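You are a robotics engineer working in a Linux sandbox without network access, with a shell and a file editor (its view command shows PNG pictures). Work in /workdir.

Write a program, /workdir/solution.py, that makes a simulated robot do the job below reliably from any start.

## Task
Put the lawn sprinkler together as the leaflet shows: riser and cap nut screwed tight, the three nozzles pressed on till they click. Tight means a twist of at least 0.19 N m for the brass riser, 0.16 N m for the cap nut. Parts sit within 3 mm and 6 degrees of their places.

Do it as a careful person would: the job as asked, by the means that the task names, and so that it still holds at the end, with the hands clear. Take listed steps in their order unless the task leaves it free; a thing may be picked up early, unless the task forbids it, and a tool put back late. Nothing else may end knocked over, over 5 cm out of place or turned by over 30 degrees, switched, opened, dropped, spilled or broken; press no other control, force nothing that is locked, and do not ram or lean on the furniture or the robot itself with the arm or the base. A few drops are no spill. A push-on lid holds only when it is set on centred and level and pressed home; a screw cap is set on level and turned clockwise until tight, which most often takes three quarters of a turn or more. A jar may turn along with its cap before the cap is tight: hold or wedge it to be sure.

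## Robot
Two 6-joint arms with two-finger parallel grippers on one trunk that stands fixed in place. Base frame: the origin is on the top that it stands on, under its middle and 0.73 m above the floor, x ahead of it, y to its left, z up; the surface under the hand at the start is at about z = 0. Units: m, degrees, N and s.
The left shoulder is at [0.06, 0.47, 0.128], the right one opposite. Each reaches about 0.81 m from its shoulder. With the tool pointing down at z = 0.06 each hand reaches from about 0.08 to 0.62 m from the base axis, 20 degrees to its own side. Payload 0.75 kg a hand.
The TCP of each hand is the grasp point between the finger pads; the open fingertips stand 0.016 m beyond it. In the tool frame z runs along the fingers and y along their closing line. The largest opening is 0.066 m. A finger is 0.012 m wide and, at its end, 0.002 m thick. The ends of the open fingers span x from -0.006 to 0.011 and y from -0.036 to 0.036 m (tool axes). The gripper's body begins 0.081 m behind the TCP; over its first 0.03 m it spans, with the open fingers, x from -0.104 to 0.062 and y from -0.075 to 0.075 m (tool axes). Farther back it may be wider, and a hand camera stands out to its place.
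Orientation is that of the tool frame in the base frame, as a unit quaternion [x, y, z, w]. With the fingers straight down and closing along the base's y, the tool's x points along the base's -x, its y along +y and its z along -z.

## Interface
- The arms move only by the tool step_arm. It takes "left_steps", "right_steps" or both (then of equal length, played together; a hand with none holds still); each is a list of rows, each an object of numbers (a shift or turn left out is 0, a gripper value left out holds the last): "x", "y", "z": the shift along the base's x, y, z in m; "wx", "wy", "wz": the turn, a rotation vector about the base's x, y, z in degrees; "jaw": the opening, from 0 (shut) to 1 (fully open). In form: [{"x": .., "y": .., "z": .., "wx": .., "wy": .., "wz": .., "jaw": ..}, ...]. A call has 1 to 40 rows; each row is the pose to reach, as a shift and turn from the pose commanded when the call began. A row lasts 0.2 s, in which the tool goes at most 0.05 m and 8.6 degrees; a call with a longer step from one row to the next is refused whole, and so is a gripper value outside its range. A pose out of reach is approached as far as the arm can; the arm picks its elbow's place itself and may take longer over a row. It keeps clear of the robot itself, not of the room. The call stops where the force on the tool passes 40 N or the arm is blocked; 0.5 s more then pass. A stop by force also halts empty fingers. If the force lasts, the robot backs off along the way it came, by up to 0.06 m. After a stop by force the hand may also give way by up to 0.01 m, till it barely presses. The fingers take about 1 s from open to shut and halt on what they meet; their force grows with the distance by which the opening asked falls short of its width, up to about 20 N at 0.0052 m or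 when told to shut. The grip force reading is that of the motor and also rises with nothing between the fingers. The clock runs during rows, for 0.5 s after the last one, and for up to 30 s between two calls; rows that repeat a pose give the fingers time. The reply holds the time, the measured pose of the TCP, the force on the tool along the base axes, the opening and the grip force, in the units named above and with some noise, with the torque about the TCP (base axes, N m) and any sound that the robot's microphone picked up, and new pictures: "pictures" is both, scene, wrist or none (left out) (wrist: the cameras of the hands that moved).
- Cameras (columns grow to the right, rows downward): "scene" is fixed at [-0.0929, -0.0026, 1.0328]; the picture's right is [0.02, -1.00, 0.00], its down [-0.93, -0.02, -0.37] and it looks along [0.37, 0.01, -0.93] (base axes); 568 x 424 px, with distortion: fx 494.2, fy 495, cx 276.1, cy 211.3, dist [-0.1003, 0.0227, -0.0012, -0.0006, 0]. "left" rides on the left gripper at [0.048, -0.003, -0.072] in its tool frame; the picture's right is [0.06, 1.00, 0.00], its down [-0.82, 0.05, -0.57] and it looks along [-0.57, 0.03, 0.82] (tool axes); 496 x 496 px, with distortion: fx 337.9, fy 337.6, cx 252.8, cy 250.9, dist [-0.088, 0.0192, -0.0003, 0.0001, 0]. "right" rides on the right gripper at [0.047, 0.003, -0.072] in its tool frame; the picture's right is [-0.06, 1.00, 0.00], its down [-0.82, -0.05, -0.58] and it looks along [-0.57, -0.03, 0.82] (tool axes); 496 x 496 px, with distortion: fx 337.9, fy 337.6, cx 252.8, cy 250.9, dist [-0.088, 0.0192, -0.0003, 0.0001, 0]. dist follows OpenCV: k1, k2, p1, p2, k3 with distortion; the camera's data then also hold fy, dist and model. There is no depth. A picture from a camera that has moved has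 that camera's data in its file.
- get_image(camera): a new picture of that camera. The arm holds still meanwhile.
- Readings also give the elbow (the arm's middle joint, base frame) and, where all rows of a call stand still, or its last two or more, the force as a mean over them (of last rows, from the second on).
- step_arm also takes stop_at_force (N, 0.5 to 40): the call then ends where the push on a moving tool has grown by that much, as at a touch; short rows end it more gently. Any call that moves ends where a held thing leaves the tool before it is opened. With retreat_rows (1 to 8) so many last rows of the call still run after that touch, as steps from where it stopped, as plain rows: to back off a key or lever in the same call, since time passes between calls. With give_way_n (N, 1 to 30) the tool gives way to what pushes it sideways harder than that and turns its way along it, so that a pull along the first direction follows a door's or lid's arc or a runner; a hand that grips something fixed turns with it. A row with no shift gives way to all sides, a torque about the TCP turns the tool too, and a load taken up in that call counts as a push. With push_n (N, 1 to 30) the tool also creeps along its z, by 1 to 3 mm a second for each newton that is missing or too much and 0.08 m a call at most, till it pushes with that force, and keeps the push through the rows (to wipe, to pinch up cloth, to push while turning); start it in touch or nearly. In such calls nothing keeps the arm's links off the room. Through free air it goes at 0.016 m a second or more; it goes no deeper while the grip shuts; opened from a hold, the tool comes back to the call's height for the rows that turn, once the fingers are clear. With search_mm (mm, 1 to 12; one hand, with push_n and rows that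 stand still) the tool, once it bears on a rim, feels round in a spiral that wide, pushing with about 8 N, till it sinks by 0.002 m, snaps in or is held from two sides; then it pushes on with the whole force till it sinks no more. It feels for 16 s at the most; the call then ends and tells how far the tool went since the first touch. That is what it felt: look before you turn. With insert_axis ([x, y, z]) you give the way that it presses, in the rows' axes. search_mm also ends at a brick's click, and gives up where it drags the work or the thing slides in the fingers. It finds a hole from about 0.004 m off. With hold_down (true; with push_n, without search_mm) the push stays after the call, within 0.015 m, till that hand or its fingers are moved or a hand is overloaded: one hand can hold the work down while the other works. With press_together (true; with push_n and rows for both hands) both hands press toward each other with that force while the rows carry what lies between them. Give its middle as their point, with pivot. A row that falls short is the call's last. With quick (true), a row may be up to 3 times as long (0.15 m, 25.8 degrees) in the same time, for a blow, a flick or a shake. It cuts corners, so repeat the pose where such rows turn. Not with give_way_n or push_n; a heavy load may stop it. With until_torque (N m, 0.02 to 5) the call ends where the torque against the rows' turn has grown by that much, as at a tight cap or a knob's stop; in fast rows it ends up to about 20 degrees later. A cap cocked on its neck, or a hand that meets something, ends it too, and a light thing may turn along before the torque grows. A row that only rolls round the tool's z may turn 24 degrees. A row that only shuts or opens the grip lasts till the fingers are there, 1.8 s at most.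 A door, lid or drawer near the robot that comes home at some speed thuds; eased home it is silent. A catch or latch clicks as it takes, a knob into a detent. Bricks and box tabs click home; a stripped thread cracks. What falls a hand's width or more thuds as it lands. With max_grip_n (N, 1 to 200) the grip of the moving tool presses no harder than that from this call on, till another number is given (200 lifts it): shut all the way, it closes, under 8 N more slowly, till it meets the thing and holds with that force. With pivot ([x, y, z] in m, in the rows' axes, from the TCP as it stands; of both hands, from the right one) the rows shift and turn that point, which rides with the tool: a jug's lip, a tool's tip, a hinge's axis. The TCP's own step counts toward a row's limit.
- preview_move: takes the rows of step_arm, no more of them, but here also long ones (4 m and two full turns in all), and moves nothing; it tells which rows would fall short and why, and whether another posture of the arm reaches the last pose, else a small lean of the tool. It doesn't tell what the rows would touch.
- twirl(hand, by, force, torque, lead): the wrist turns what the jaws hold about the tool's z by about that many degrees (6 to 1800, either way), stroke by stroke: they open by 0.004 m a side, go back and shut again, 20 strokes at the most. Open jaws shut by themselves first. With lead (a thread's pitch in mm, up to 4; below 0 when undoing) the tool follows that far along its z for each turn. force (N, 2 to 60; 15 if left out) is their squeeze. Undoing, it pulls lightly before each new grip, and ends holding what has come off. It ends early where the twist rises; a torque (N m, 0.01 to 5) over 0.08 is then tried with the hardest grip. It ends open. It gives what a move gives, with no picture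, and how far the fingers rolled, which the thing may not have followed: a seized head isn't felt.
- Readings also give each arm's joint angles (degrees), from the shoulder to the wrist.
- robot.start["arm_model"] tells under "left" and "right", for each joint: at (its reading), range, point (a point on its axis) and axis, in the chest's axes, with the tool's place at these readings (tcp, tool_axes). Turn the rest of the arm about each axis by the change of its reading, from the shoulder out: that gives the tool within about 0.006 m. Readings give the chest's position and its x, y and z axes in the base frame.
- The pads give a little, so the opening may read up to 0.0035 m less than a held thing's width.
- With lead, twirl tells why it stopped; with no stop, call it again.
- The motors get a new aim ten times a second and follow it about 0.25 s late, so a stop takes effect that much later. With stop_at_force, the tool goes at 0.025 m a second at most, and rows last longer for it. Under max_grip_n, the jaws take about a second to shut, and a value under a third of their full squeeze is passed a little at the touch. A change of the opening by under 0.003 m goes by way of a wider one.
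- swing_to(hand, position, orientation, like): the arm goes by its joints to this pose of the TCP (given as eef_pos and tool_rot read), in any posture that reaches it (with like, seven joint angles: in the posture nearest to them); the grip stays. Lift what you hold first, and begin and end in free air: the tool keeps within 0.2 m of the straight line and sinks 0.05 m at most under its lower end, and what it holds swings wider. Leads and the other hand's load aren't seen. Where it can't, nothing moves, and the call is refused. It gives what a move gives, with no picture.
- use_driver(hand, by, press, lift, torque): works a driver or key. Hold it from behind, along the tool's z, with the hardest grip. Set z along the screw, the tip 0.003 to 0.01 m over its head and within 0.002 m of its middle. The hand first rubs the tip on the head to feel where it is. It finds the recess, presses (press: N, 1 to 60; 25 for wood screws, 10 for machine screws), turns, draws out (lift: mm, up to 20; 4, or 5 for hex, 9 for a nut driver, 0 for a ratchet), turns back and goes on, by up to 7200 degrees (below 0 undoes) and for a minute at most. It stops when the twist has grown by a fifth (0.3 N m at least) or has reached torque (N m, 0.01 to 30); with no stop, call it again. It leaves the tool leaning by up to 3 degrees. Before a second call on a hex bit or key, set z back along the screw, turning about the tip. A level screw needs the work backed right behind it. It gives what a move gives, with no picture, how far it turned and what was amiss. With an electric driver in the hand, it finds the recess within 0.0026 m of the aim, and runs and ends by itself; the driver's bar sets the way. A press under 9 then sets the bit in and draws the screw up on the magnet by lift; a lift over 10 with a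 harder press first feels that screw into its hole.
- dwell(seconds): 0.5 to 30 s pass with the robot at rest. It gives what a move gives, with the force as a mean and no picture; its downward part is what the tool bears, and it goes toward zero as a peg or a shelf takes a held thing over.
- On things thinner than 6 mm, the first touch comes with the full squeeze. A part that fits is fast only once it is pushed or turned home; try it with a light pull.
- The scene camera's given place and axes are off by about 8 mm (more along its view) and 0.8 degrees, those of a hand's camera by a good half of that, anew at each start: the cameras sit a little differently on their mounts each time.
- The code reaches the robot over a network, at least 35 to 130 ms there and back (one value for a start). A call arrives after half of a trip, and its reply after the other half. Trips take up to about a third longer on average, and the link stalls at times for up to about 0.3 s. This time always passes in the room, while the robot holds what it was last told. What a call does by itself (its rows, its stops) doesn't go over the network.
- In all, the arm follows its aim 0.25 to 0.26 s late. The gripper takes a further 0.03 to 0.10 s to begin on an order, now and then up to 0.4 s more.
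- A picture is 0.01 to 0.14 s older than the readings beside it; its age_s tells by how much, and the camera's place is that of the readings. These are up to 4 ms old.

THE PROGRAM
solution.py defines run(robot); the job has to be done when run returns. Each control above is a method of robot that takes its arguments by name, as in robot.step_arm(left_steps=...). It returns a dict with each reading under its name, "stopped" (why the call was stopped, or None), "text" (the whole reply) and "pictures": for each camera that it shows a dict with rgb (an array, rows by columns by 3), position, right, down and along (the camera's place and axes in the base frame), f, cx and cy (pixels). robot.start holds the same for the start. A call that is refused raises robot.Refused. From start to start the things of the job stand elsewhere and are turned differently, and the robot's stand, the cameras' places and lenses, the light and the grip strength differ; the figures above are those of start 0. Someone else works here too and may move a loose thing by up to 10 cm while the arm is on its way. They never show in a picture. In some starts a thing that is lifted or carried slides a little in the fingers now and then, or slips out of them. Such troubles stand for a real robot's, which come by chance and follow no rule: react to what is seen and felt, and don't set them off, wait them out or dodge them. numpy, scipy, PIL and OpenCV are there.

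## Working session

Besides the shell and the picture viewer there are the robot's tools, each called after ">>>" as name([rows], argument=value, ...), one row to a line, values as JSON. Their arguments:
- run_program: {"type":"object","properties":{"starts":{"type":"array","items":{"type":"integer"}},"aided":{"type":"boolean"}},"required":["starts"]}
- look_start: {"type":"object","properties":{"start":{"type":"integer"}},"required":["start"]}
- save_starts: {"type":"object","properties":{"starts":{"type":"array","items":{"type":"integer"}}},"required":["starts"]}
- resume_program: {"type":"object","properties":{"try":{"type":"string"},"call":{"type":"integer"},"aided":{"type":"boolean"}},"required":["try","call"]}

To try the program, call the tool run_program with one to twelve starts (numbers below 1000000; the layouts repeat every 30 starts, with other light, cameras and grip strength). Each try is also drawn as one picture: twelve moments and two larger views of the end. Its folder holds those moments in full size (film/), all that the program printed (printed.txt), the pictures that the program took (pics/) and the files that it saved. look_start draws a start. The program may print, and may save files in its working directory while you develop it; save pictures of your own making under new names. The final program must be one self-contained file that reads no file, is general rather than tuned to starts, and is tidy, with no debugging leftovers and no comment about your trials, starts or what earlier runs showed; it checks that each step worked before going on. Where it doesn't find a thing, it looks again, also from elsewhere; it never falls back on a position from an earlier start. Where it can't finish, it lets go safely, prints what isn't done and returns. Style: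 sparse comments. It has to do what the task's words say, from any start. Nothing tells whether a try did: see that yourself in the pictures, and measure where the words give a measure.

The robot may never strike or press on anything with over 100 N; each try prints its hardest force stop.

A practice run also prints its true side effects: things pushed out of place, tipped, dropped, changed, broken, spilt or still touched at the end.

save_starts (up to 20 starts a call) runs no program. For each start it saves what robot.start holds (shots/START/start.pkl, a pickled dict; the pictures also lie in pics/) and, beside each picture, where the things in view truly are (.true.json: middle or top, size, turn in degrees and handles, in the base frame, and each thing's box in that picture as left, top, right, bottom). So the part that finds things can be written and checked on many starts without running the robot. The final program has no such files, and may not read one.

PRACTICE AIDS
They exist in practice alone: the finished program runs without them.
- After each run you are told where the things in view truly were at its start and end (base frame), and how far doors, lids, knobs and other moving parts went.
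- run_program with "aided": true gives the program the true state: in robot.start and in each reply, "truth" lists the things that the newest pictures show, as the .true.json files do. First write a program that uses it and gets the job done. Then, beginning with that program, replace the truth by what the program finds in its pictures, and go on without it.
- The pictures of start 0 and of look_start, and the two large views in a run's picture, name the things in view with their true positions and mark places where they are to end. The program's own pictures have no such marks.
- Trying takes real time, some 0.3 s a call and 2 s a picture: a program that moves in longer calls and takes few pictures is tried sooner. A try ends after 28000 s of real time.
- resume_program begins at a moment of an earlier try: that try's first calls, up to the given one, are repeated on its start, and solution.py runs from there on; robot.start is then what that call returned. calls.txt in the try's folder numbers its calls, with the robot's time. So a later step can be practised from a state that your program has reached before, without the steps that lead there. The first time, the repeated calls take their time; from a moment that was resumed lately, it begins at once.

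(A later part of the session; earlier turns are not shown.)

```bash
cd /workdir; grep -v "step left" runs/020_start7/out.txt | cut -c1-260 | sed -n 1,90p
```

```text
[2]    TRUE [('cap nut', [0.362, -0.073, 0.124], [0.112, 0.135], 161.0, 0), ('sprinkler foot', [0.381, -0.072, 0.034], [0.012, 0.056], -90.0, 0)]
[2] foot foot share 0.64 pos [363.85 -72.26  12.27] tilt 0.0 moved [-1.22 -1.62  0.27 -0.02 -0.    0.  ]
[2] fitted cap nut share 0.88 pos [364.43 -72.36 113.37] tilt 0.0 moved [ 0.58 -0.1   1.37  0.02  0.01 -0.  ]
[9] grip tcp [363.82 -72.61 129.58] q6 -135.0 F [4.0, 6.1, 0.3] Tz -0.001 w 28.8 lag [ 0.11 -0.59 -0.2  -0.02  0.27  0.05] sag [-0.06 -1.27 -0.15 -0.02 -0.19  0.13] t 618.1 
[10]    text: stopped in row 36 (right hand): the torque grew by the amount asked; the commanded pose is now the measured one
[10] rolled tcp [363.46 -72.82 129.14] q6 36.6 F [-0.8, -0.8, 0.3] Tz 0.059 w 28.5 lag [ 0.06  1.27  0.15  0.02  0.19 -0.13] sag [-0.06 -1.27 -0.15 -0.02 -0.19  0.13] t 627.3 stopped in row 36 (right hand): the torque grew by the amount asked; the commanded po
[11]    TRUE [('cap nut', [0.362, -0.073, 0.123], [0.112, 0.134], -13.0, 0), ('sprinkler foot', [0.381, -0.073, 0.034], [0.012, 0.056], -90.0, 0), ('three-arm rotor', [0.374, -0.063, 0.098], [0.085, 0.111], -13.0, 0)]
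[15] twist 0.080 tcp [363.01 -72.99 129.92] q6 36.0 F [-0.9, -0.7, -14.6] Tz -0.090 w 28.5 lag [ 0.06 -0.37 -0.51 -0.01  0.4   0.84] sag [-0.06 -1.27 -0.15 -0.02 -0.19  0.13] t 631.3 
[19] twist 0.156 tcp [362.69 -73.26 130.31] q6 37.0 F [0.2, -0.5, -15.7] Tz -0.150 w 28.5 lag [ 0.04 -0.37 -0.42  0.    0.18  1.41] sag [-0.06 -1.27 -0.15 -0.02 -0.19  0.13] t 634.4 
[23] twist 0.143 tcp [362.55 -73.02 131.  ] q6 38.4 F [-3.1, -3.1, -16.2] Tz -0.149 w 28.5 lag [-0.01 -0.36 -0.31  0.04  0.08  1.45] sag [-0.06 -1.27 -0.15 -0.02 -0.19  0.13] t 637.5 
[27] twist 0.179 tcp [362.43 -73.34 131.34] q6 40.0 F [-2.6, -3.5, -15.8] Tz -0.179 w 28.5 lag [-0.04 -0.37 -0.23  0.15 -0.11  1.37] sag [-0.06 -1.27 -0.15 -0.02 -0.19  0.13] t 640.6 
[31] twist 0.206 tcp [362.42 -73.33 131.34] q6 41.1 F [-1.7, -3.2, -14.9] Tz -0.179 w 28.5 lag [-0.04 -0.37 -0.23  0.16 -0.1   1.8 ] sag [-0.06 -1.27 -0.15 -0.02 -0.19  0.13] t 643.7 
[35] twist 0.249 tcp [362.28 -73.25 131.32] q6 42.6 F [-2.4, -2.4, -14.2] Tz -0.259 w 28.5 lag [-0.1  -0.37 -0.22  0.25 -0.12  1.77] sag [-0.06 -1.27 -0.15 -0.02 -0.19  0.13] t 646.8 
[39] twist 0.219 tcp [362.29 -73.22 131.47] q6 44.0 F [-1.2, -3.4, -15.8] Tz -0.228 w 28.5 lag [-0.1  -0.4  -0.14  0.25 -0.2   1.88] sag [-0.06 -1.27 -0.15 -0.02 -0.19  0.13] t 649.9 
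[43] twist 0.274 tcp [362.28 -73.13 131.34] q6 45.8 F [3.0, 3.2, -9.4] Tz -0.290 w 28.5 lag [-0.19 -0.41 -0.16  0.46 -0.16  1.56] sag [-0.06 -1.27 -0.15 -0.02 -0.19  0.13] t 653.1 
[45]    TRUE [('cap nut', [0.362, -0.073, 0.123], [0.112, 0.134], -22.0, 0), ('sprinkler foot', [0.381, -0.073, 0.034], [0.012, 0.056], -90.0, 0), ('three-arm rotor', [0.374, -0.063, 0.098], [0.085, 0.111], -14.0, 0)]
[48] grip tcp [364.95 -74.05 149.7 ] q6 -135.4 F [-4.0, -6.1, -0.3] Tz 0.060 w 0.0 lag [ 0.34 -0.32  3.2  -0.1  -3.6   0.28] sag [-0.06 -1.27 -0.15 -0.02 -0.19  0.13] t 659.5 
[50] rolled tcp [364.45 -73.1  150.74] q6 135.0 F [-8.1, -11.4, -4.3] Tz -0.013 w 0.0 lag [-0.26  0.35  2.28  1.13 -2.42 -0.14] sag [-0.06 -1.27 -0.15 -0.02 -0.19  0.13] t 674.0 
[51]    TRUE [('cap nut', [0.362, -0.073, 0.123], [0.112, 0.134], -22.0, 0), ('sprinkler foot', [0.381, -0.073, 0.034], [0.012, 0.056], -90.0, 0), ('three-arm rotor', [0.374, -0.063, 0.098], [0.085, 0.111], -14.0, 0)]
[54] grip tcp [364.82 -73.26 150.37] q6 -135.3 F [-3.4, -4.0, 0.0] Tz -0.009 w 0.0 lag [ 0.27 -0.46  3.57 -0.1  -3.84  0.14] sag [-0.06 -1.27 -0.15 -0.02 -0.19  0.13] t 681.6 
[56] rolled tcp [364.58 -73.03 149.92] q6 134.9 F [-8.5, -11.7, -4.1] Tz -0.002 w 0.0 lag [-0.29  0.29  2.21  1.23 -2.31 -0.06] sag [-0.06 -1.27 -0.15 -0.02 -0.19  0.13] t 693.8 
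[57]    TRUE [('cap nut', [0.362, -0.073, 0.123], [0.112, 0.134], -22.0, 0), ('sprinkler foot', [0.381, -0.073, 0.034], [0.012, 0.056], -90.0, 0), ('three-arm rotor', [0.374, -0.063, 0.098], [0.085, 0.111], -14.0, 0)]
[60] grip tcp [365.22 -73.   149.95] q6 -135.3 F [-1.4, -3.3, 0.2] Tz -0.019 w 0.0 lag [ 0.24 -0.5   3.55  0.02 -3.69  0.13] sag [-0.06 -1.27 -0.15 -0.02 -0.19  0.13] t 701.4 
[62] rolled tcp [364.58 -73.1  150.66] q6 135.0 F [-1.9, -1.6, 0.3] Tz -0.005 w 0.0 lag [-0.37  0.38  2.2   1.45 -2.31 -0.16] sag [-0.06 -1.27 -0.15 -0.02 -0.19  0.13] t 713.5 
[63]    TRUE [('cap nut', [0.362, -0.073, 0.123], [0.112, 0.134], -22.0, 0), ('sprinkler foot', [0.381, -0.073, 0.034], [0.012, 0.056], -90.0, 0), ('three-arm rotor', [0.374, -0.063, 0.098], [0.085, 0.111], -14.0, 0)]
[66] grip tcp [365.   -73.86 149.91] q6 -135.3 F [-3.5, -5.8, -1.5] Tz -0.030 w 0.0 lag [ 0.26 -0.39  3.37  0.09 -3.73  0.18] sag [-0.06 -1.27 -0.15 -0.02 -0.19  0.13] t 720.1 
[69] CHECKPOINT nut_tight
[70] foot foot share 0.69 pos [363.63 -72.16  11.9 ] tilt 0.0 moved [-0.23  0.1  -0.1   0.03  0.   -0.  ]
[70] rotor rotor share 0.59 pos [364.04 -72.38  85.17] tilt 0.1 moved [ 0.41 -0.22 -0.53 -0.09 -0.07 -0.71]
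[70] spigot spigot share 0.71 pos [ 432.84 -113.31   85.32] tilt 0.1 moved [ 0.1   0.05 -0.    0.   -0.01  0.  ]
[70] nozzle [(np.float64(0.025988281703003942), 'right', 0, 105, 60), (np.float64(1.0040264633230511), 'right', 10, 120, 60), (np.float64(1.0436694611657336), 'right', 10, 120, 60)]
[73] loose nozzle share 0.94 pos [ 421.76 -291.81   11.51] tilt 0.1 moved [ 0.69  0.12 -0.49  0.08 -0.12  0.  ]
[77] at grasp [-0.27 -0.78  0.35 -0.05  0.1   0.01]
[79] gripped 0.0171 20.1
[81] held nozzle share 0.84 pos [ 422.64 -292.32   43.35] tilt 0.3 moved [ 0.61  0.01 -0.05  0.15  0.07 -0.  ]
[82] CHECKPOINT nozzle_over2
[83] held nozzle share 0.86 pos [ 294.86 -111.02  147.01] tilt 0.1 moved [-0.21 -0.37  0.37 -0.47  0.09 -0.  ]
[83] rotor rotor share 0.73 pos [363.85 -72.75  85.12] tilt 0.2 moved [-0.19 -0.37 -0.05  0.25  0.04  0.23]
[83] spigot spigot share 0.67 pos [ 294.03 -112.07   84.98] tilt 0.2 moved [-0.13 -0.04  0.02 -0.   -0.01 -0.  ]
[88] held nozzle share 0.79 pos [ 294.37 -111.95  123.62] tilt 0.8 moved [-0.18 -0.17  0.25 -0.04  0.08 -0.  ]
[88] rotor rotor share 0.72 pos [363.96 -72.9   85.35] tilt 0.4 moved [ 0.11 -0.15  0.23  0.21  0.02 -0.13]
[88] spigot spigot share 0.67 pos [ 294.12 -112.06   85.08] tilt 0.4 moved [-0.07 -0.03 -0.    0.02  0.03  0.  ]
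[95] sunk tcp [ 294.61 -107.57  115.46] q6 -2.1 F [0.1, 2.1, 12.3] Tz -0.070 w 16.5 lag [-0.35  1.09  0.18 -0.25 -0.18 -0.24] sag [ 0.37 -0.12  0.53 -0.55 -0.81  1.01] t 757.0 
[96] held nozzle share 0.88 pos [ 292.62 -110.67   98.1 ] tilt 0.6 moved [-0.05 -0.06  0.19  0.17 -0.1  -0.  ]
[96]    TRUE [('arm nozzle', [0.291, -0.11, 0.11], [0.097, 0.122], -7.0, 1), ('sprinkler foot', [0.381, -0.073, 0.034], [0.012, 0.056], -90.0, 0)]
[96]    SEAT [-1.5   1.39  0.32] tilt 0.6378
[97] push tcp [ 294.36 -107.09  113.85] q6 -2.0 F [-1.6, -1.1, 10.3] Tz -0.031 w 16.5 lag [-0.42  1.19  0.31 -0.23 -0.29 -0.34] sag [ 0.37 -0.12  0.53 -0.55 -0.81  1.01] t 758.7 
[98]    text: heard: snap
[98] push tcp [ 294.57 -107.1   111.67] q6 -2.0 F [-1.2, 0.8, 11.5] Tz -0.000 w 16.5 lag [-0.4   1.36  0.21 -0.21 -0.13 -0.34] sag [ 0.37 -0.12  0.53 -0.55 -0.81  1.01] t 759.5 
[99] push tcp [ 294.18 -106.61  110.76] q6 -2.0 F [0.3, 2.4, 17.1] Tz -0.073 w 16.5 lag [-0.47  1.58  0.3  -0.21 -0.22 -0.32] sag [ 0.37 -0.12  0.53 -0.55 -0.81  1.01] t 760.3 
[100] push tcp [ 293.87 -105.81  110.34] q6 -2.0 F [-1.1, 1.2, 19.4] Tz -0.034 w 16.5 lag [-0.56  1.84  0.43 -0.22 -0.28 -0.36] sag [ 0.37 -0.12  0.53 -0.55 -0.81  1.01] t 761.1 
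[101] push tcp [ 293.56 -105.06  109.31] q6 -2.1 F [-1.8, 0.0, 21.4] Tz -0.027 w 16.8 lag [-0.64  2.09  0.45 -0.23 -0.18 -0.28] sag [ 0.37 -0.12  0.53 -0.55 -0.81  1.01] t 761.9 
[102] push tcp [ 293.45 -104.85  108.9 ] q6 -2.0 F [-2.7, 0.0, 24.3] Tz -0.010 w 16.5 lag [-0.66  2.24  0.73 -0.25 -0.59 -0.42] sag [ 0.37 -0.12  0.53 -0.55 -0.81  1.01] t 762.6 
[103] push tcp [ 293.48 -104.45  108.52] q6 -2.0 F [-3.0, 0.1, 29.0] Tz -0.032 w 16.5 lag [-0.68  2.53  0.82 -0.27 -0.63 -0.41] sag [ 0.37 -0.12  0.53 -0.55 -0.81  1.01] t 763.4 
[103] {'stopped': None, 'time_s': 763.4, 'pictures': {}}
[104]    TRUE [('arm nozzle', [0.29, -0.108, 0.104], [0.092, 0.117], -10.0, 4), ('three-arm rotor', [0.374, -0.063, 0.099], [0.078, 0.12], -17.0, 5), ('sprinkler foot', [0.381, -0.073, 0.034], [0.012, 0.056], -90.0, 0)]
[104] held nozzle share 0.78 pos [ 291.31 -107.74   93.33] tilt 3.6 moved [-0.53 -0.54  1.88  1.   -1.03 -0.03]
[108]    TRUE [('arm nozzle', [0.291, -0.107, 0.111], [0.098, 0.123], -10.0, 1), ('three-arm rotor', [0.374, -0.063, 0.098], [0.085, 0.111], -17.0, 0), ('sprinkler foot', [0.381, -0.073, 0.034], [0.012, 0.056], -90.0, 0)]
[108] CHECKPOINT nozzle2
[108] nozzle [(np.float64(2.00378537436179), 'right', 20, 135, 45), (np.float64(3.042404350454511), 'right', 10, 120, 45), (np.float64(3.6126204097510244), 'right', 30, 150, 45)]
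[110] loose nozzle share 1.00 pos [ 241.68 -121.53   11.45] tilt 0.0 moved [ 0.61 -0.6  -0.55 -0.01 -0.01 -0.  ]
[114] at grasp [-0.3  -0.55 -0.74 -0.24  0.05 -0.06]
[116] gripped 0.0171 20.0
[118] held nozzle share 0.86 pos [ 236.54 -132.77   40.6 ] tilt 1.7 moved [-0.52 -0.87  1.41  1.53 -0.79  0.03]
[119] CHECKPOINT nozzle_over0
[120] held nozzle share 0.95 pos [ 434.87 -114.98  132.01] tilt 2.3 moved [ 0.14  0.02 -0.48 -0.87  1.01 -0.01]
[120] rotor rotor share 0.42 pos [363.51 -72.81  85.53] tilt 0.4 moved [-0.45  0.09  0.18  0.05  0.01  0.45]
[120] spigot spigot share 0.34 pos [ 432.66 -113.19   85.23] tilt 0.5 moved [ 0.06 -0.06  0.    0.03  0.02  0.  ]
[124] held nozzle share 0.96 pos [ 432.99 -113.21  125.94] tilt 0.9 moved [-0.01  0.06 -0.26 -0.79  0.96 -0.04]
[124] rotor rotor share 0.38 pos [363.61 -72.7   86.1 ] tilt 0.3 moved [ 0.1   0.11  0.57 -0.13 -0.12 -0.35]
[124] spigot spigot share 0.35 pos [ 432.53 -113.52   86.02] tilt 0.3 moved [ 0.07 -0.08 -0.01  0.   -0.   -0.  ]
[132] sunk tcp [ 434.89 -110.57  123.64] q6 0.2 F [6.3, 5.0, 11.1] Tz -0.030 w 17.1 lag [ 0.1   1.22  0.78  0.24  0.07 -0.2 ] sag [ 0.21 -0.21 -0.25 -0.94 -0.13  1.2 ] t 793.4 
[133] held nozzle share 0.90 pos [ 434.76 -110.93  103.56] tilt 0.9 moved [-0.03 -0.08 -0.05 -1.48  1.24 -0.08]
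[133]    TRUE [('arm nozzle', [0.433, -0.111, 0.116], [0.103, 0.128], -72.0, 1), ('sprinkler foot', [0.381, -0.073, 0.034], [0.012, 0.056], -90.0, 0)]
[133]    SEAT [2.23 2.59 4.83] tilt 0.8503
[134] push tcp [ 435.38 -110.13  123.26] q6 0.2 F [4.0, 4.5, 12.0] Tz -0.035 w 17.1 lag [ 0.1   1.37  1.01  0.24 -0.05 -0.21] sag [ 0.21 -0.21 -0.25 -0.94 -0.13  1.2 ] t 795.1 
[135] push tcp [ 435.84 -109.25  122.79] q6 0.2 F [5.3, 4.5, 14.3] Tz -0.036 w 16.8 lag [ 0.06  1.56  1.11  0.27  0.09 -0.22] sag [ 0.21 -0.21 -0.25 -0.94 -0.13  1.2 ] t 795.9 
[136] push tcp [ 436.33 -108.7   121.78] q6 0.2 F [4.1, 4.5, 15.3] Tz -0.023 w 16.8 lag [ 0.06  1.7   1.2   0.27  0.18 -0.23] sag [ 0.21 -0.21 -0.25 -0.94 -0.13  1.2 ] t 796.6 
[137] push tcp [ 436.89 -108.13  121.36] q6 0.2 F [5.5, 4.5, 17.0] Tz -0.020 w 16.8 lag [ 0.05  1.92  1.25  0.28  0.35 -0.27] sag [ 0.21 -0.21 -0.25 -0.94 -0.13  1.2 ] t 797.4 
[138] push tcp [ 437.14 -107.89  120.3 ] q6 0.2 F [4.5, 3.7, 17.4] Tz -0.001 w 16.8 lag [ 0.06  2.13  1.22  0.29  0.51 -0.26] sag [ 0.21 -0.21 -0.25 -0.94 -0.13  1.2 ] t 798.2 
[139] push tcp [ 437.46 -107.64  119.94] q6 0.2 F [3.7, 2.8, 18.6] Tz -0.033 w 16.8 lag [ 0.06  2.3   1.43  0.3   0.32 -0.27] sag [ 0.21 -0.21 -0.25 -0.94 -0.13  1.2 ] t 799.0 
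[140] push tcp [ 436.84 -110.7   108.92] q6 0.0 F [4.7, 3.1, 12.9] Tz -0.024 w 16.5 lag [ 0.24  1.84  0.79  0.37  0.52 -0.12] sag [ 0.21 -0.21 -0.25 -0.94 -0.13  1.2 ] t 799.8 
[140] {'stopped': None, 'time_s': 799.8, 'pictures': {}}
[141]    TRUE [('arm nozzle', [0.437, -0.11, 0.104], [0.088, 0.12], -55.0, 61), ('three-arm rotor', [0.374, -0.064, 0.098], [0.079, 0.117], -20.0, 4), ('sprinkler foot', [0.381, -0.073, 0.034], [0.012, 0.056], -90.0, 0)]
[141] held nozzle share 0.55 pos [ 436.55 -112.2    86.13] tilt 0.6 moved [-0.23 -0.55 -0.26 -0.29  0.34 -0.01]
[145]    TRUE [('three-arm rotor', [0.375, -0.067, 0.098], [0.085, 0.111], -33.0, 0), ('sprinkler foot', [0.381, -0.073, 0.034], [0.012, 0.056], -90.0, 0)]
[145] CHECKPOINT nozzle0
[145] nozzle [(np.float64(6.730180795271821), 'right', 30, -30, 60), (np.float64(inf), 'left', 0, -180, -30), (np.float64(inf), 'left', 10, -180, -60)]
[147] loose nozzle share 0.75 pos [ 354.96 -442.62    0.02] tilt 0.1 moved [0.89 0.32 0.02 0.03 0.05 0.  ]
[151] at grasp [-0.45  0.13  0.53  0.18  0.04  0.28]
```

```bash
cd /workdir; grep -v "step left" runs/019_start7/out.txt | cut -c1-230 | sed -n 1,32p; grep -v "step left" runs/016_start7/out.txt | cut -c1-230 | sed -n 1,24p
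```

```text
[2] cap nut [(np.float64(2.0082618014365847), 'right', 0, 45, 60)]
[4] loose cap nut share 0.64 pos [ 285.45 -189.02   12.08] tilt 0.2 moved [ 1.45 -0.02  0.08  0.12 -0.15 -0.01]
[8] at grasp [-0.38 -0.02 -0.61 -0.07  0.27  0.14]
[10] gripped 0.0288 20.2
[12] held cap nut share 0.86 pos [ 284.2  -188.32   42.39] tilt 0.1 moved [ 1.02  1.01  1.73  0.29 -0.41  0.  ]
[15] pull tcp [362.57 -70.7  169.  ] q6 -6.8 F [-9.4, -13.5, -5.3] Tz 0.010 w 28.8 lag [ 0.04  0.5   0.02  0.14 -0.29 -0.08] sag [ 0.05 -0.99 -0.67 -0.02  0.14  0.13] t 383.9 
[15] free pull 0.0049
[16] held cap nut share 0.83 pos [363.01 -69.75 152.29] tilt 0.6 moved [-0.03  0.09  0.07  0.22 -0.1  -0.  ]
[16] foot foot share 0.54 pos [365.   -70.86  12.16] tilt 0.0 moved [ 0.57 -0.25  0.16  0.01  0.01  0.  ]
[19] held cap nut share 0.87 pos [365.24 -72.22 139.42] tilt 0.8 moved [-0.22 -0.38  0.34 -0.57  0.39  0.  ]
[19] foot foot share 0.58 pos [365.07 -70.64  12.19] tilt 0.0 moved [0.07 0.23 0.19 0.02 0.02 0.  ]
[36] sunk tcp [365.33 -71.17 135.93] q6 -6.6 F [3.2, 4.4, 14.1] Tz -0.020 w 28.2 lag [ 0.19  0.65  1.33  0.1  -1.15 -0.19] sag [-0.06 -1.19 -0.42 -0.02 -0.11  0.13] t 400.6 
[37] held cap nut share 0.88 pos [365.19 -71.17 120.61] tilt 0.6 moved [-0.54 -0.88  1.11 -0.64  0.22  0.  ]
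[37]    TRUE [('cap nut', [0.364, -0.071, 0.132], [0.121, 0.143], 27.0, 0), ('sprinkler foot', [0.383, -0.071, 0.034], [0.012, 0.056], -90.0, 0)]
[37]    SEAT [ 0.12 -0.54  1.11] tilt 0.5926
[38] pull tcp [364.04 -72.41 137.71] q6 -6.6 F [-8.1, -9.5, -20.3] Tz -0.020 w 28.2 lag [ 0.09 -0.79 -1.27  0.12  0.68 -0.21] sag [-0.06 -1.19 -0.42 -0.02 -0.11  0.13] t 402.4 
[38] rise 0.0018
[39] relaxed tcp [363.82 -72.65 137.68] q6 -6.6 F [4.7, 4.9, 1.3] Tz -0.011 w 27.9 lag [-0.01 -0.01  0.01  0.02 -0.11 -0.01] sag [-0.06 -1.19 -0.42 -0.02 -0.11  0.13] t 403.1 
[40]    TRUE [('cap nut', [0.363, -0.072, 0.132], [0.121, 0.143], 24.0, 0), ('sprinkler foot', [0.382, -0.072, 0.034], [0.012, 0.056], -90.0, 0)]
[40] CHECKPOINT nut_on
[41] rolled tcp [363.7  -71.45 137.07] q6 134.5 F [-0.1, 0.5, -5.0] Tz -0.079 w 27.9 lag [-0.04 -0.01 -0.1  -0.15  0.27  0.35] sag [-0.06 -1.19 -0.42 -0.02 -0.11  0.13] t 414.1 
[42]    TRUE [('cap nut', [0.363, -0.072, 0.131], [0.12, 0.143], -117.0, 0), ('sprinkler foot', [0.382, -0.072, 0.034], [0.012, 0.056], -90.0, 0)]
[45] twist 0.0269
[47] back tcp [364.03 -72.21 137.59] q6 -134.8 F [-1.6, -2.0, -4.4] Tz 0.040 w 42.0 lag [-0.04  0.05 -0.11  0.06  0.16 -0.31] sag [-0.06 -1.19 -0.42 -0.02 -0.11  0.13] t 421.4 
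[49] grip tcp [363.55 -72.09 138.12] q6 -135.1 F [3.2, 5.1, 1.0] Tz 0.030 w 29.4 lag [-0.09  0.05 -0.01  0.06 -0.   -0.07] sag [-0.06 -1.19 -0.42 -0.02 -0.11  0.13] t 423.2 
[51] rolled tcp [363.84 -72.48 137.01] q6 134.5 F [2.8, 3.7, -0.3] Tz -0.080 w 29.4 lag [ 0.03  0.05 -0.22 -0.11  0.19  0.34] sag [-0.06 -1.19 -0.42 -0.02 -0.11  0.13] t 439.6 
[52]    TRUE [('cap nut', [0.363, -0.072, 0.13], [0.119, 0.141], -26.0, 0), ('sprinkler foot', [0.382, -0.072, 0.034], [0.012, 0.056], -90.0, 0)]
[55] twist 0.0332
[57] back tcp [364.11 -72.71 137.5 ] q6 -134.6 F [-4.6, -6.1, -4.8] Tz 0.020 w 42.3 lag [ 0.02  0.07 -0.16  0.01  0.13 -0.55] sag [-0.06 -1.19 -0.42 -0.02 -0.11  0.13] t 446.8 
[59] grip tcp [364.27 -72.   137.92] q6 -135.0 F [-0.9, -0.3, -0.4] Tz 0.050 w 28.2 lag [-0.05  0.1  -0.12  0.12  0.27 -0.16] sag [-0.06 -1.19 -0.42 -0.02 -0.11  0.13] t 448.6 
[61] rolled tcp [363.73 -72.   136.83] q6 134.5 F [8.1, 11.7, 4.3] Tz -0.058 w 28.2 lag [ 0.02  0.07 -0.28 -0.2   0.35  0.34] sag [-0.06 -1.19 -0.42 -0.02 -0.11  0.13] t 464.2 
[62]    TRUE [('cap nut', [0.363, -0.072, 0.129], [0.118, 0.14], 64.0, 0), ('sprinkler foot', [0.382, -0.072, 0.034], [0.012, 0.056], -90.0, 0)]
[0] start tcp [365.4  -71.45  70.79] q6 134.7 F [2.9, 2.1, 0.9] Tz -0.115 w 49.2 lag [ 0.1  -0.1   0.28  0.21 -0.39  0.5 ] sag [ 0.25 -1.11 -0.59 -0.02  0.1   0.21] t 223.1 
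[2] back tcp [363.5  -68.73  69.93] q6 -134.4 F [4.9, 6.2, -0.4] Tz 0.023 w 61.2 lag [-0.16 -0.05  0.02 -0.05  0.26 -0.62] sag [ 0.25 -1.11 -0.59 -0.02  0.1   0.21] t 227.3 
[4] grip tcp [364.23 -71.07  69.88] q6 -134.5 F [5.7, 5.7, 1.2] Tz 0.074 w 49.2 lag [ 0.05 -0.03 -0.02 -0.01 -0.1  -0.48] sag [ 0.25 -1.11 -0.59 -0.02  0.1   0.21] t 229.9 
[4] CHECKPOINT grip0
[5] turn tcp [364.26 -70.91  69.9 ] q6 -125.6 F [2.2, 1.1, 0.1] Tz -0.079 w 49.2 lag [ 0.02 -0.03 -0.    0.05 -0.07  0.58] sag [ 0.25 -1.11 -0.59 -0.02  0.1   0.21] t 230.9 
[6] turn tcp [364.28 -70.79  69.88] q6 -115.5 F [1.6, 0.6, 0.5] Tz -0.106 w 49.2 lag [ 0.02 -0.02 -0.03  0.04 -0.01  0.47] sag [ 0.25 -1.11 -0.59 -0.02  0.1   0.21] t 231.8 
[7] turn tcp [364.3  -70.66  69.91] q6 -105.3 F [1.4, 1.6, 0.9] Tz -0.135 w 49.2 lag [-0.   -0.02 -0.03  0.08  0.02  0.3 ] sag [ 0.25 -1.11 -0.59 -0.02  0.1   0.21] t 232.8 
[8] turn tcp [364.35 -70.53  69.99] q6 -95.5 F [0.2, -0.4, -0.4] Tz -0.101 w 49.5 lag [-0.01 -0.03  0.01  0.08  0.01  0.49] sag [ 0.25 -1.11 -0.59 -0.02  0.1   0.21] t 233.8 
[9] turn tcp [364.37 -70.35  69.9 ] q6 -85.4 F [1.0, 0.5, 0.6] Tz -0.058 w 49.5 lag [-0.05 -0.02 -0.03  0.17  0.1   0.37] sag [ 0.25 -1.11 -0.59 -0.02  0.1   0.21] t 234.8 
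[10]    TRUE [('brass riser', [0.364, -0.071, 0.083], [0.044, 0.123], -57.0, 0), ('sprinkler foot', [0.383, -0.071, 0.034], [0.012, 0.056], -90.0, 0)]
[11] turn tcp [364.44 -70.28  69.91] q6 -75.4 F [3.9, 4.0, 0.6] Tz -0.073 w 49.5 lag [-0.07 -0.03 -0.01  0.21  0.11  0.39] sag [ 0.25 -1.11 -0.59 -0.02  0.1   0.21] t 236.6 
[12] turn tcp [364.58 -70.3   69.9 ] q6 -65.3 F [1.3, -0.2, 0.6] Tz -0.079 w 49.2 lag [-0.04 -0.04  0.01  0.17  0.11  0.31] sag [ 0.25 -1.11 -0.59 -0.02  0.1   0.21] t 237.6 
[13] turn tcp [364.75 -70.16  69.92] q6 -55.0 F [4.8, 5.7, 0.7] Tz -0.112 w 49.2 lag [-0.08 -0.03 -0.02  0.29  0.2  -0.  ] sag [ 0.25 -1.11 -0.59 -0.02  0.1   0.21] t 238.6 
[14] turn tcp [364.81 -70.21  69.98] q6 -45.1 F [1.0, 0.7, -0.4] Tz -0.037 w 49.2 lag [-0.08 -0.03  0.    0.32  0.17  0.11] sag [ 0.25 -1.11 -0.59 -0.02  0.1   0.21] t 239.6 
[15] turn tcp [365.03 -70.25  69.84] q6 -35.2 F [0.6, 0.8, -0.1] Tz -0.082 w 49.2 lag [-0.05 -0.04 -0.01  0.3   0.23  0.19] sag [ 0.25 -1.11 -0.59 -0.02  0.1   0.21] t 240.5 
[16]    TRUE [('brass riser', [0.364, -0.071, 0.083], [0.044, 0.123], -107.0, 0), ('sprinkler foot', [0.383, -0.071, 0.034], [0.012, 0.056], -90.0, 0)]
[17] turn tcp [365.13 -70.31  69.97] q6 -25.9 F [-2.8, -6.0, -1.5] Tz -0.182 w 49.2 lag [-0.08 -0.05  0.03  0.42  0.17  0.88] sag [ 0.25 -1.11 -0.59 -0.02  0.1   0.21] t 242.4 
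[18] turn tcp [365.28 -70.19  69.95] q6 -16.9 F [1.2, 0.4, -0.3] Tz -0.404 w 49.2 lag [-0.09 -0.09  0.09  0.46  0.14  1.93] sag [ 0.25 -1.11 -0.59 -0.02  0.1   0.21] t 243.5 
[19] turn tcp [365.48 -70.35  70.1 ] q6 -7.4 F [7.0, 6.0, -0.1] Tz -0.435 w 48.9 lag [-0.1  -0.06  0.08  0.56  0.16  2.38] sag [ 0.25 -1.11 -0.59 -0.02  0.1   0.21] t 244.4 
[20] turn tcp [364.58 -71.49  70.24] q6 1.8 F [0.2, -3.1, 0.6] Tz -0.607 w 50.1 lag [-0.11 -0.05  0.09  0.57 -0.28  3.18] sag [ 0.25 -1.11 -0.59 -0.02  0.1   0.21] t 245.4 
[21] turn tcp [361.56 -71.2   70.05] q6 12.5 F [1.7, 0.9, 1.6] Tz -0.493 w 49.8 lag [-0.38 -0.07  0.1   0.51 -0.75  2.51] sag [ 0.25 -1.11 -0.59 -0.02  0.1   0.21] t 246.4 
[22]    TRUE [('brass riser', [0.364, -0.068, 0.083], [0.044, 0.123], -136.0, 0), ('sprinkler foot', [0.383, -0.069, 0.034], [0.012, 0.056], -92.0, 0)]
[23] turn tcp [359.06 -69.59  69.89] q6 22.1 F [-1.6, -3.7, 0.9] Tz -0.555 w 48.9 lag [-0.68 -0.03 -0.    0.4  -0.68  2.88] sag [ 0.25 -1.11 -0.59 -0.02  0.1   0.21] t 248.2 
[24] turn tcp [355.25 -68.02  69.95] q6 33.9 F [-3.9, -5.1, -0.5] Tz -0.297 w 46.8 lag [-0.98 -0.02  0.   -0.01 -0.97  1.09] sag [ 0.25 -1.11 -0.59 -0.02  0.1   0.21] t 249.3 
```

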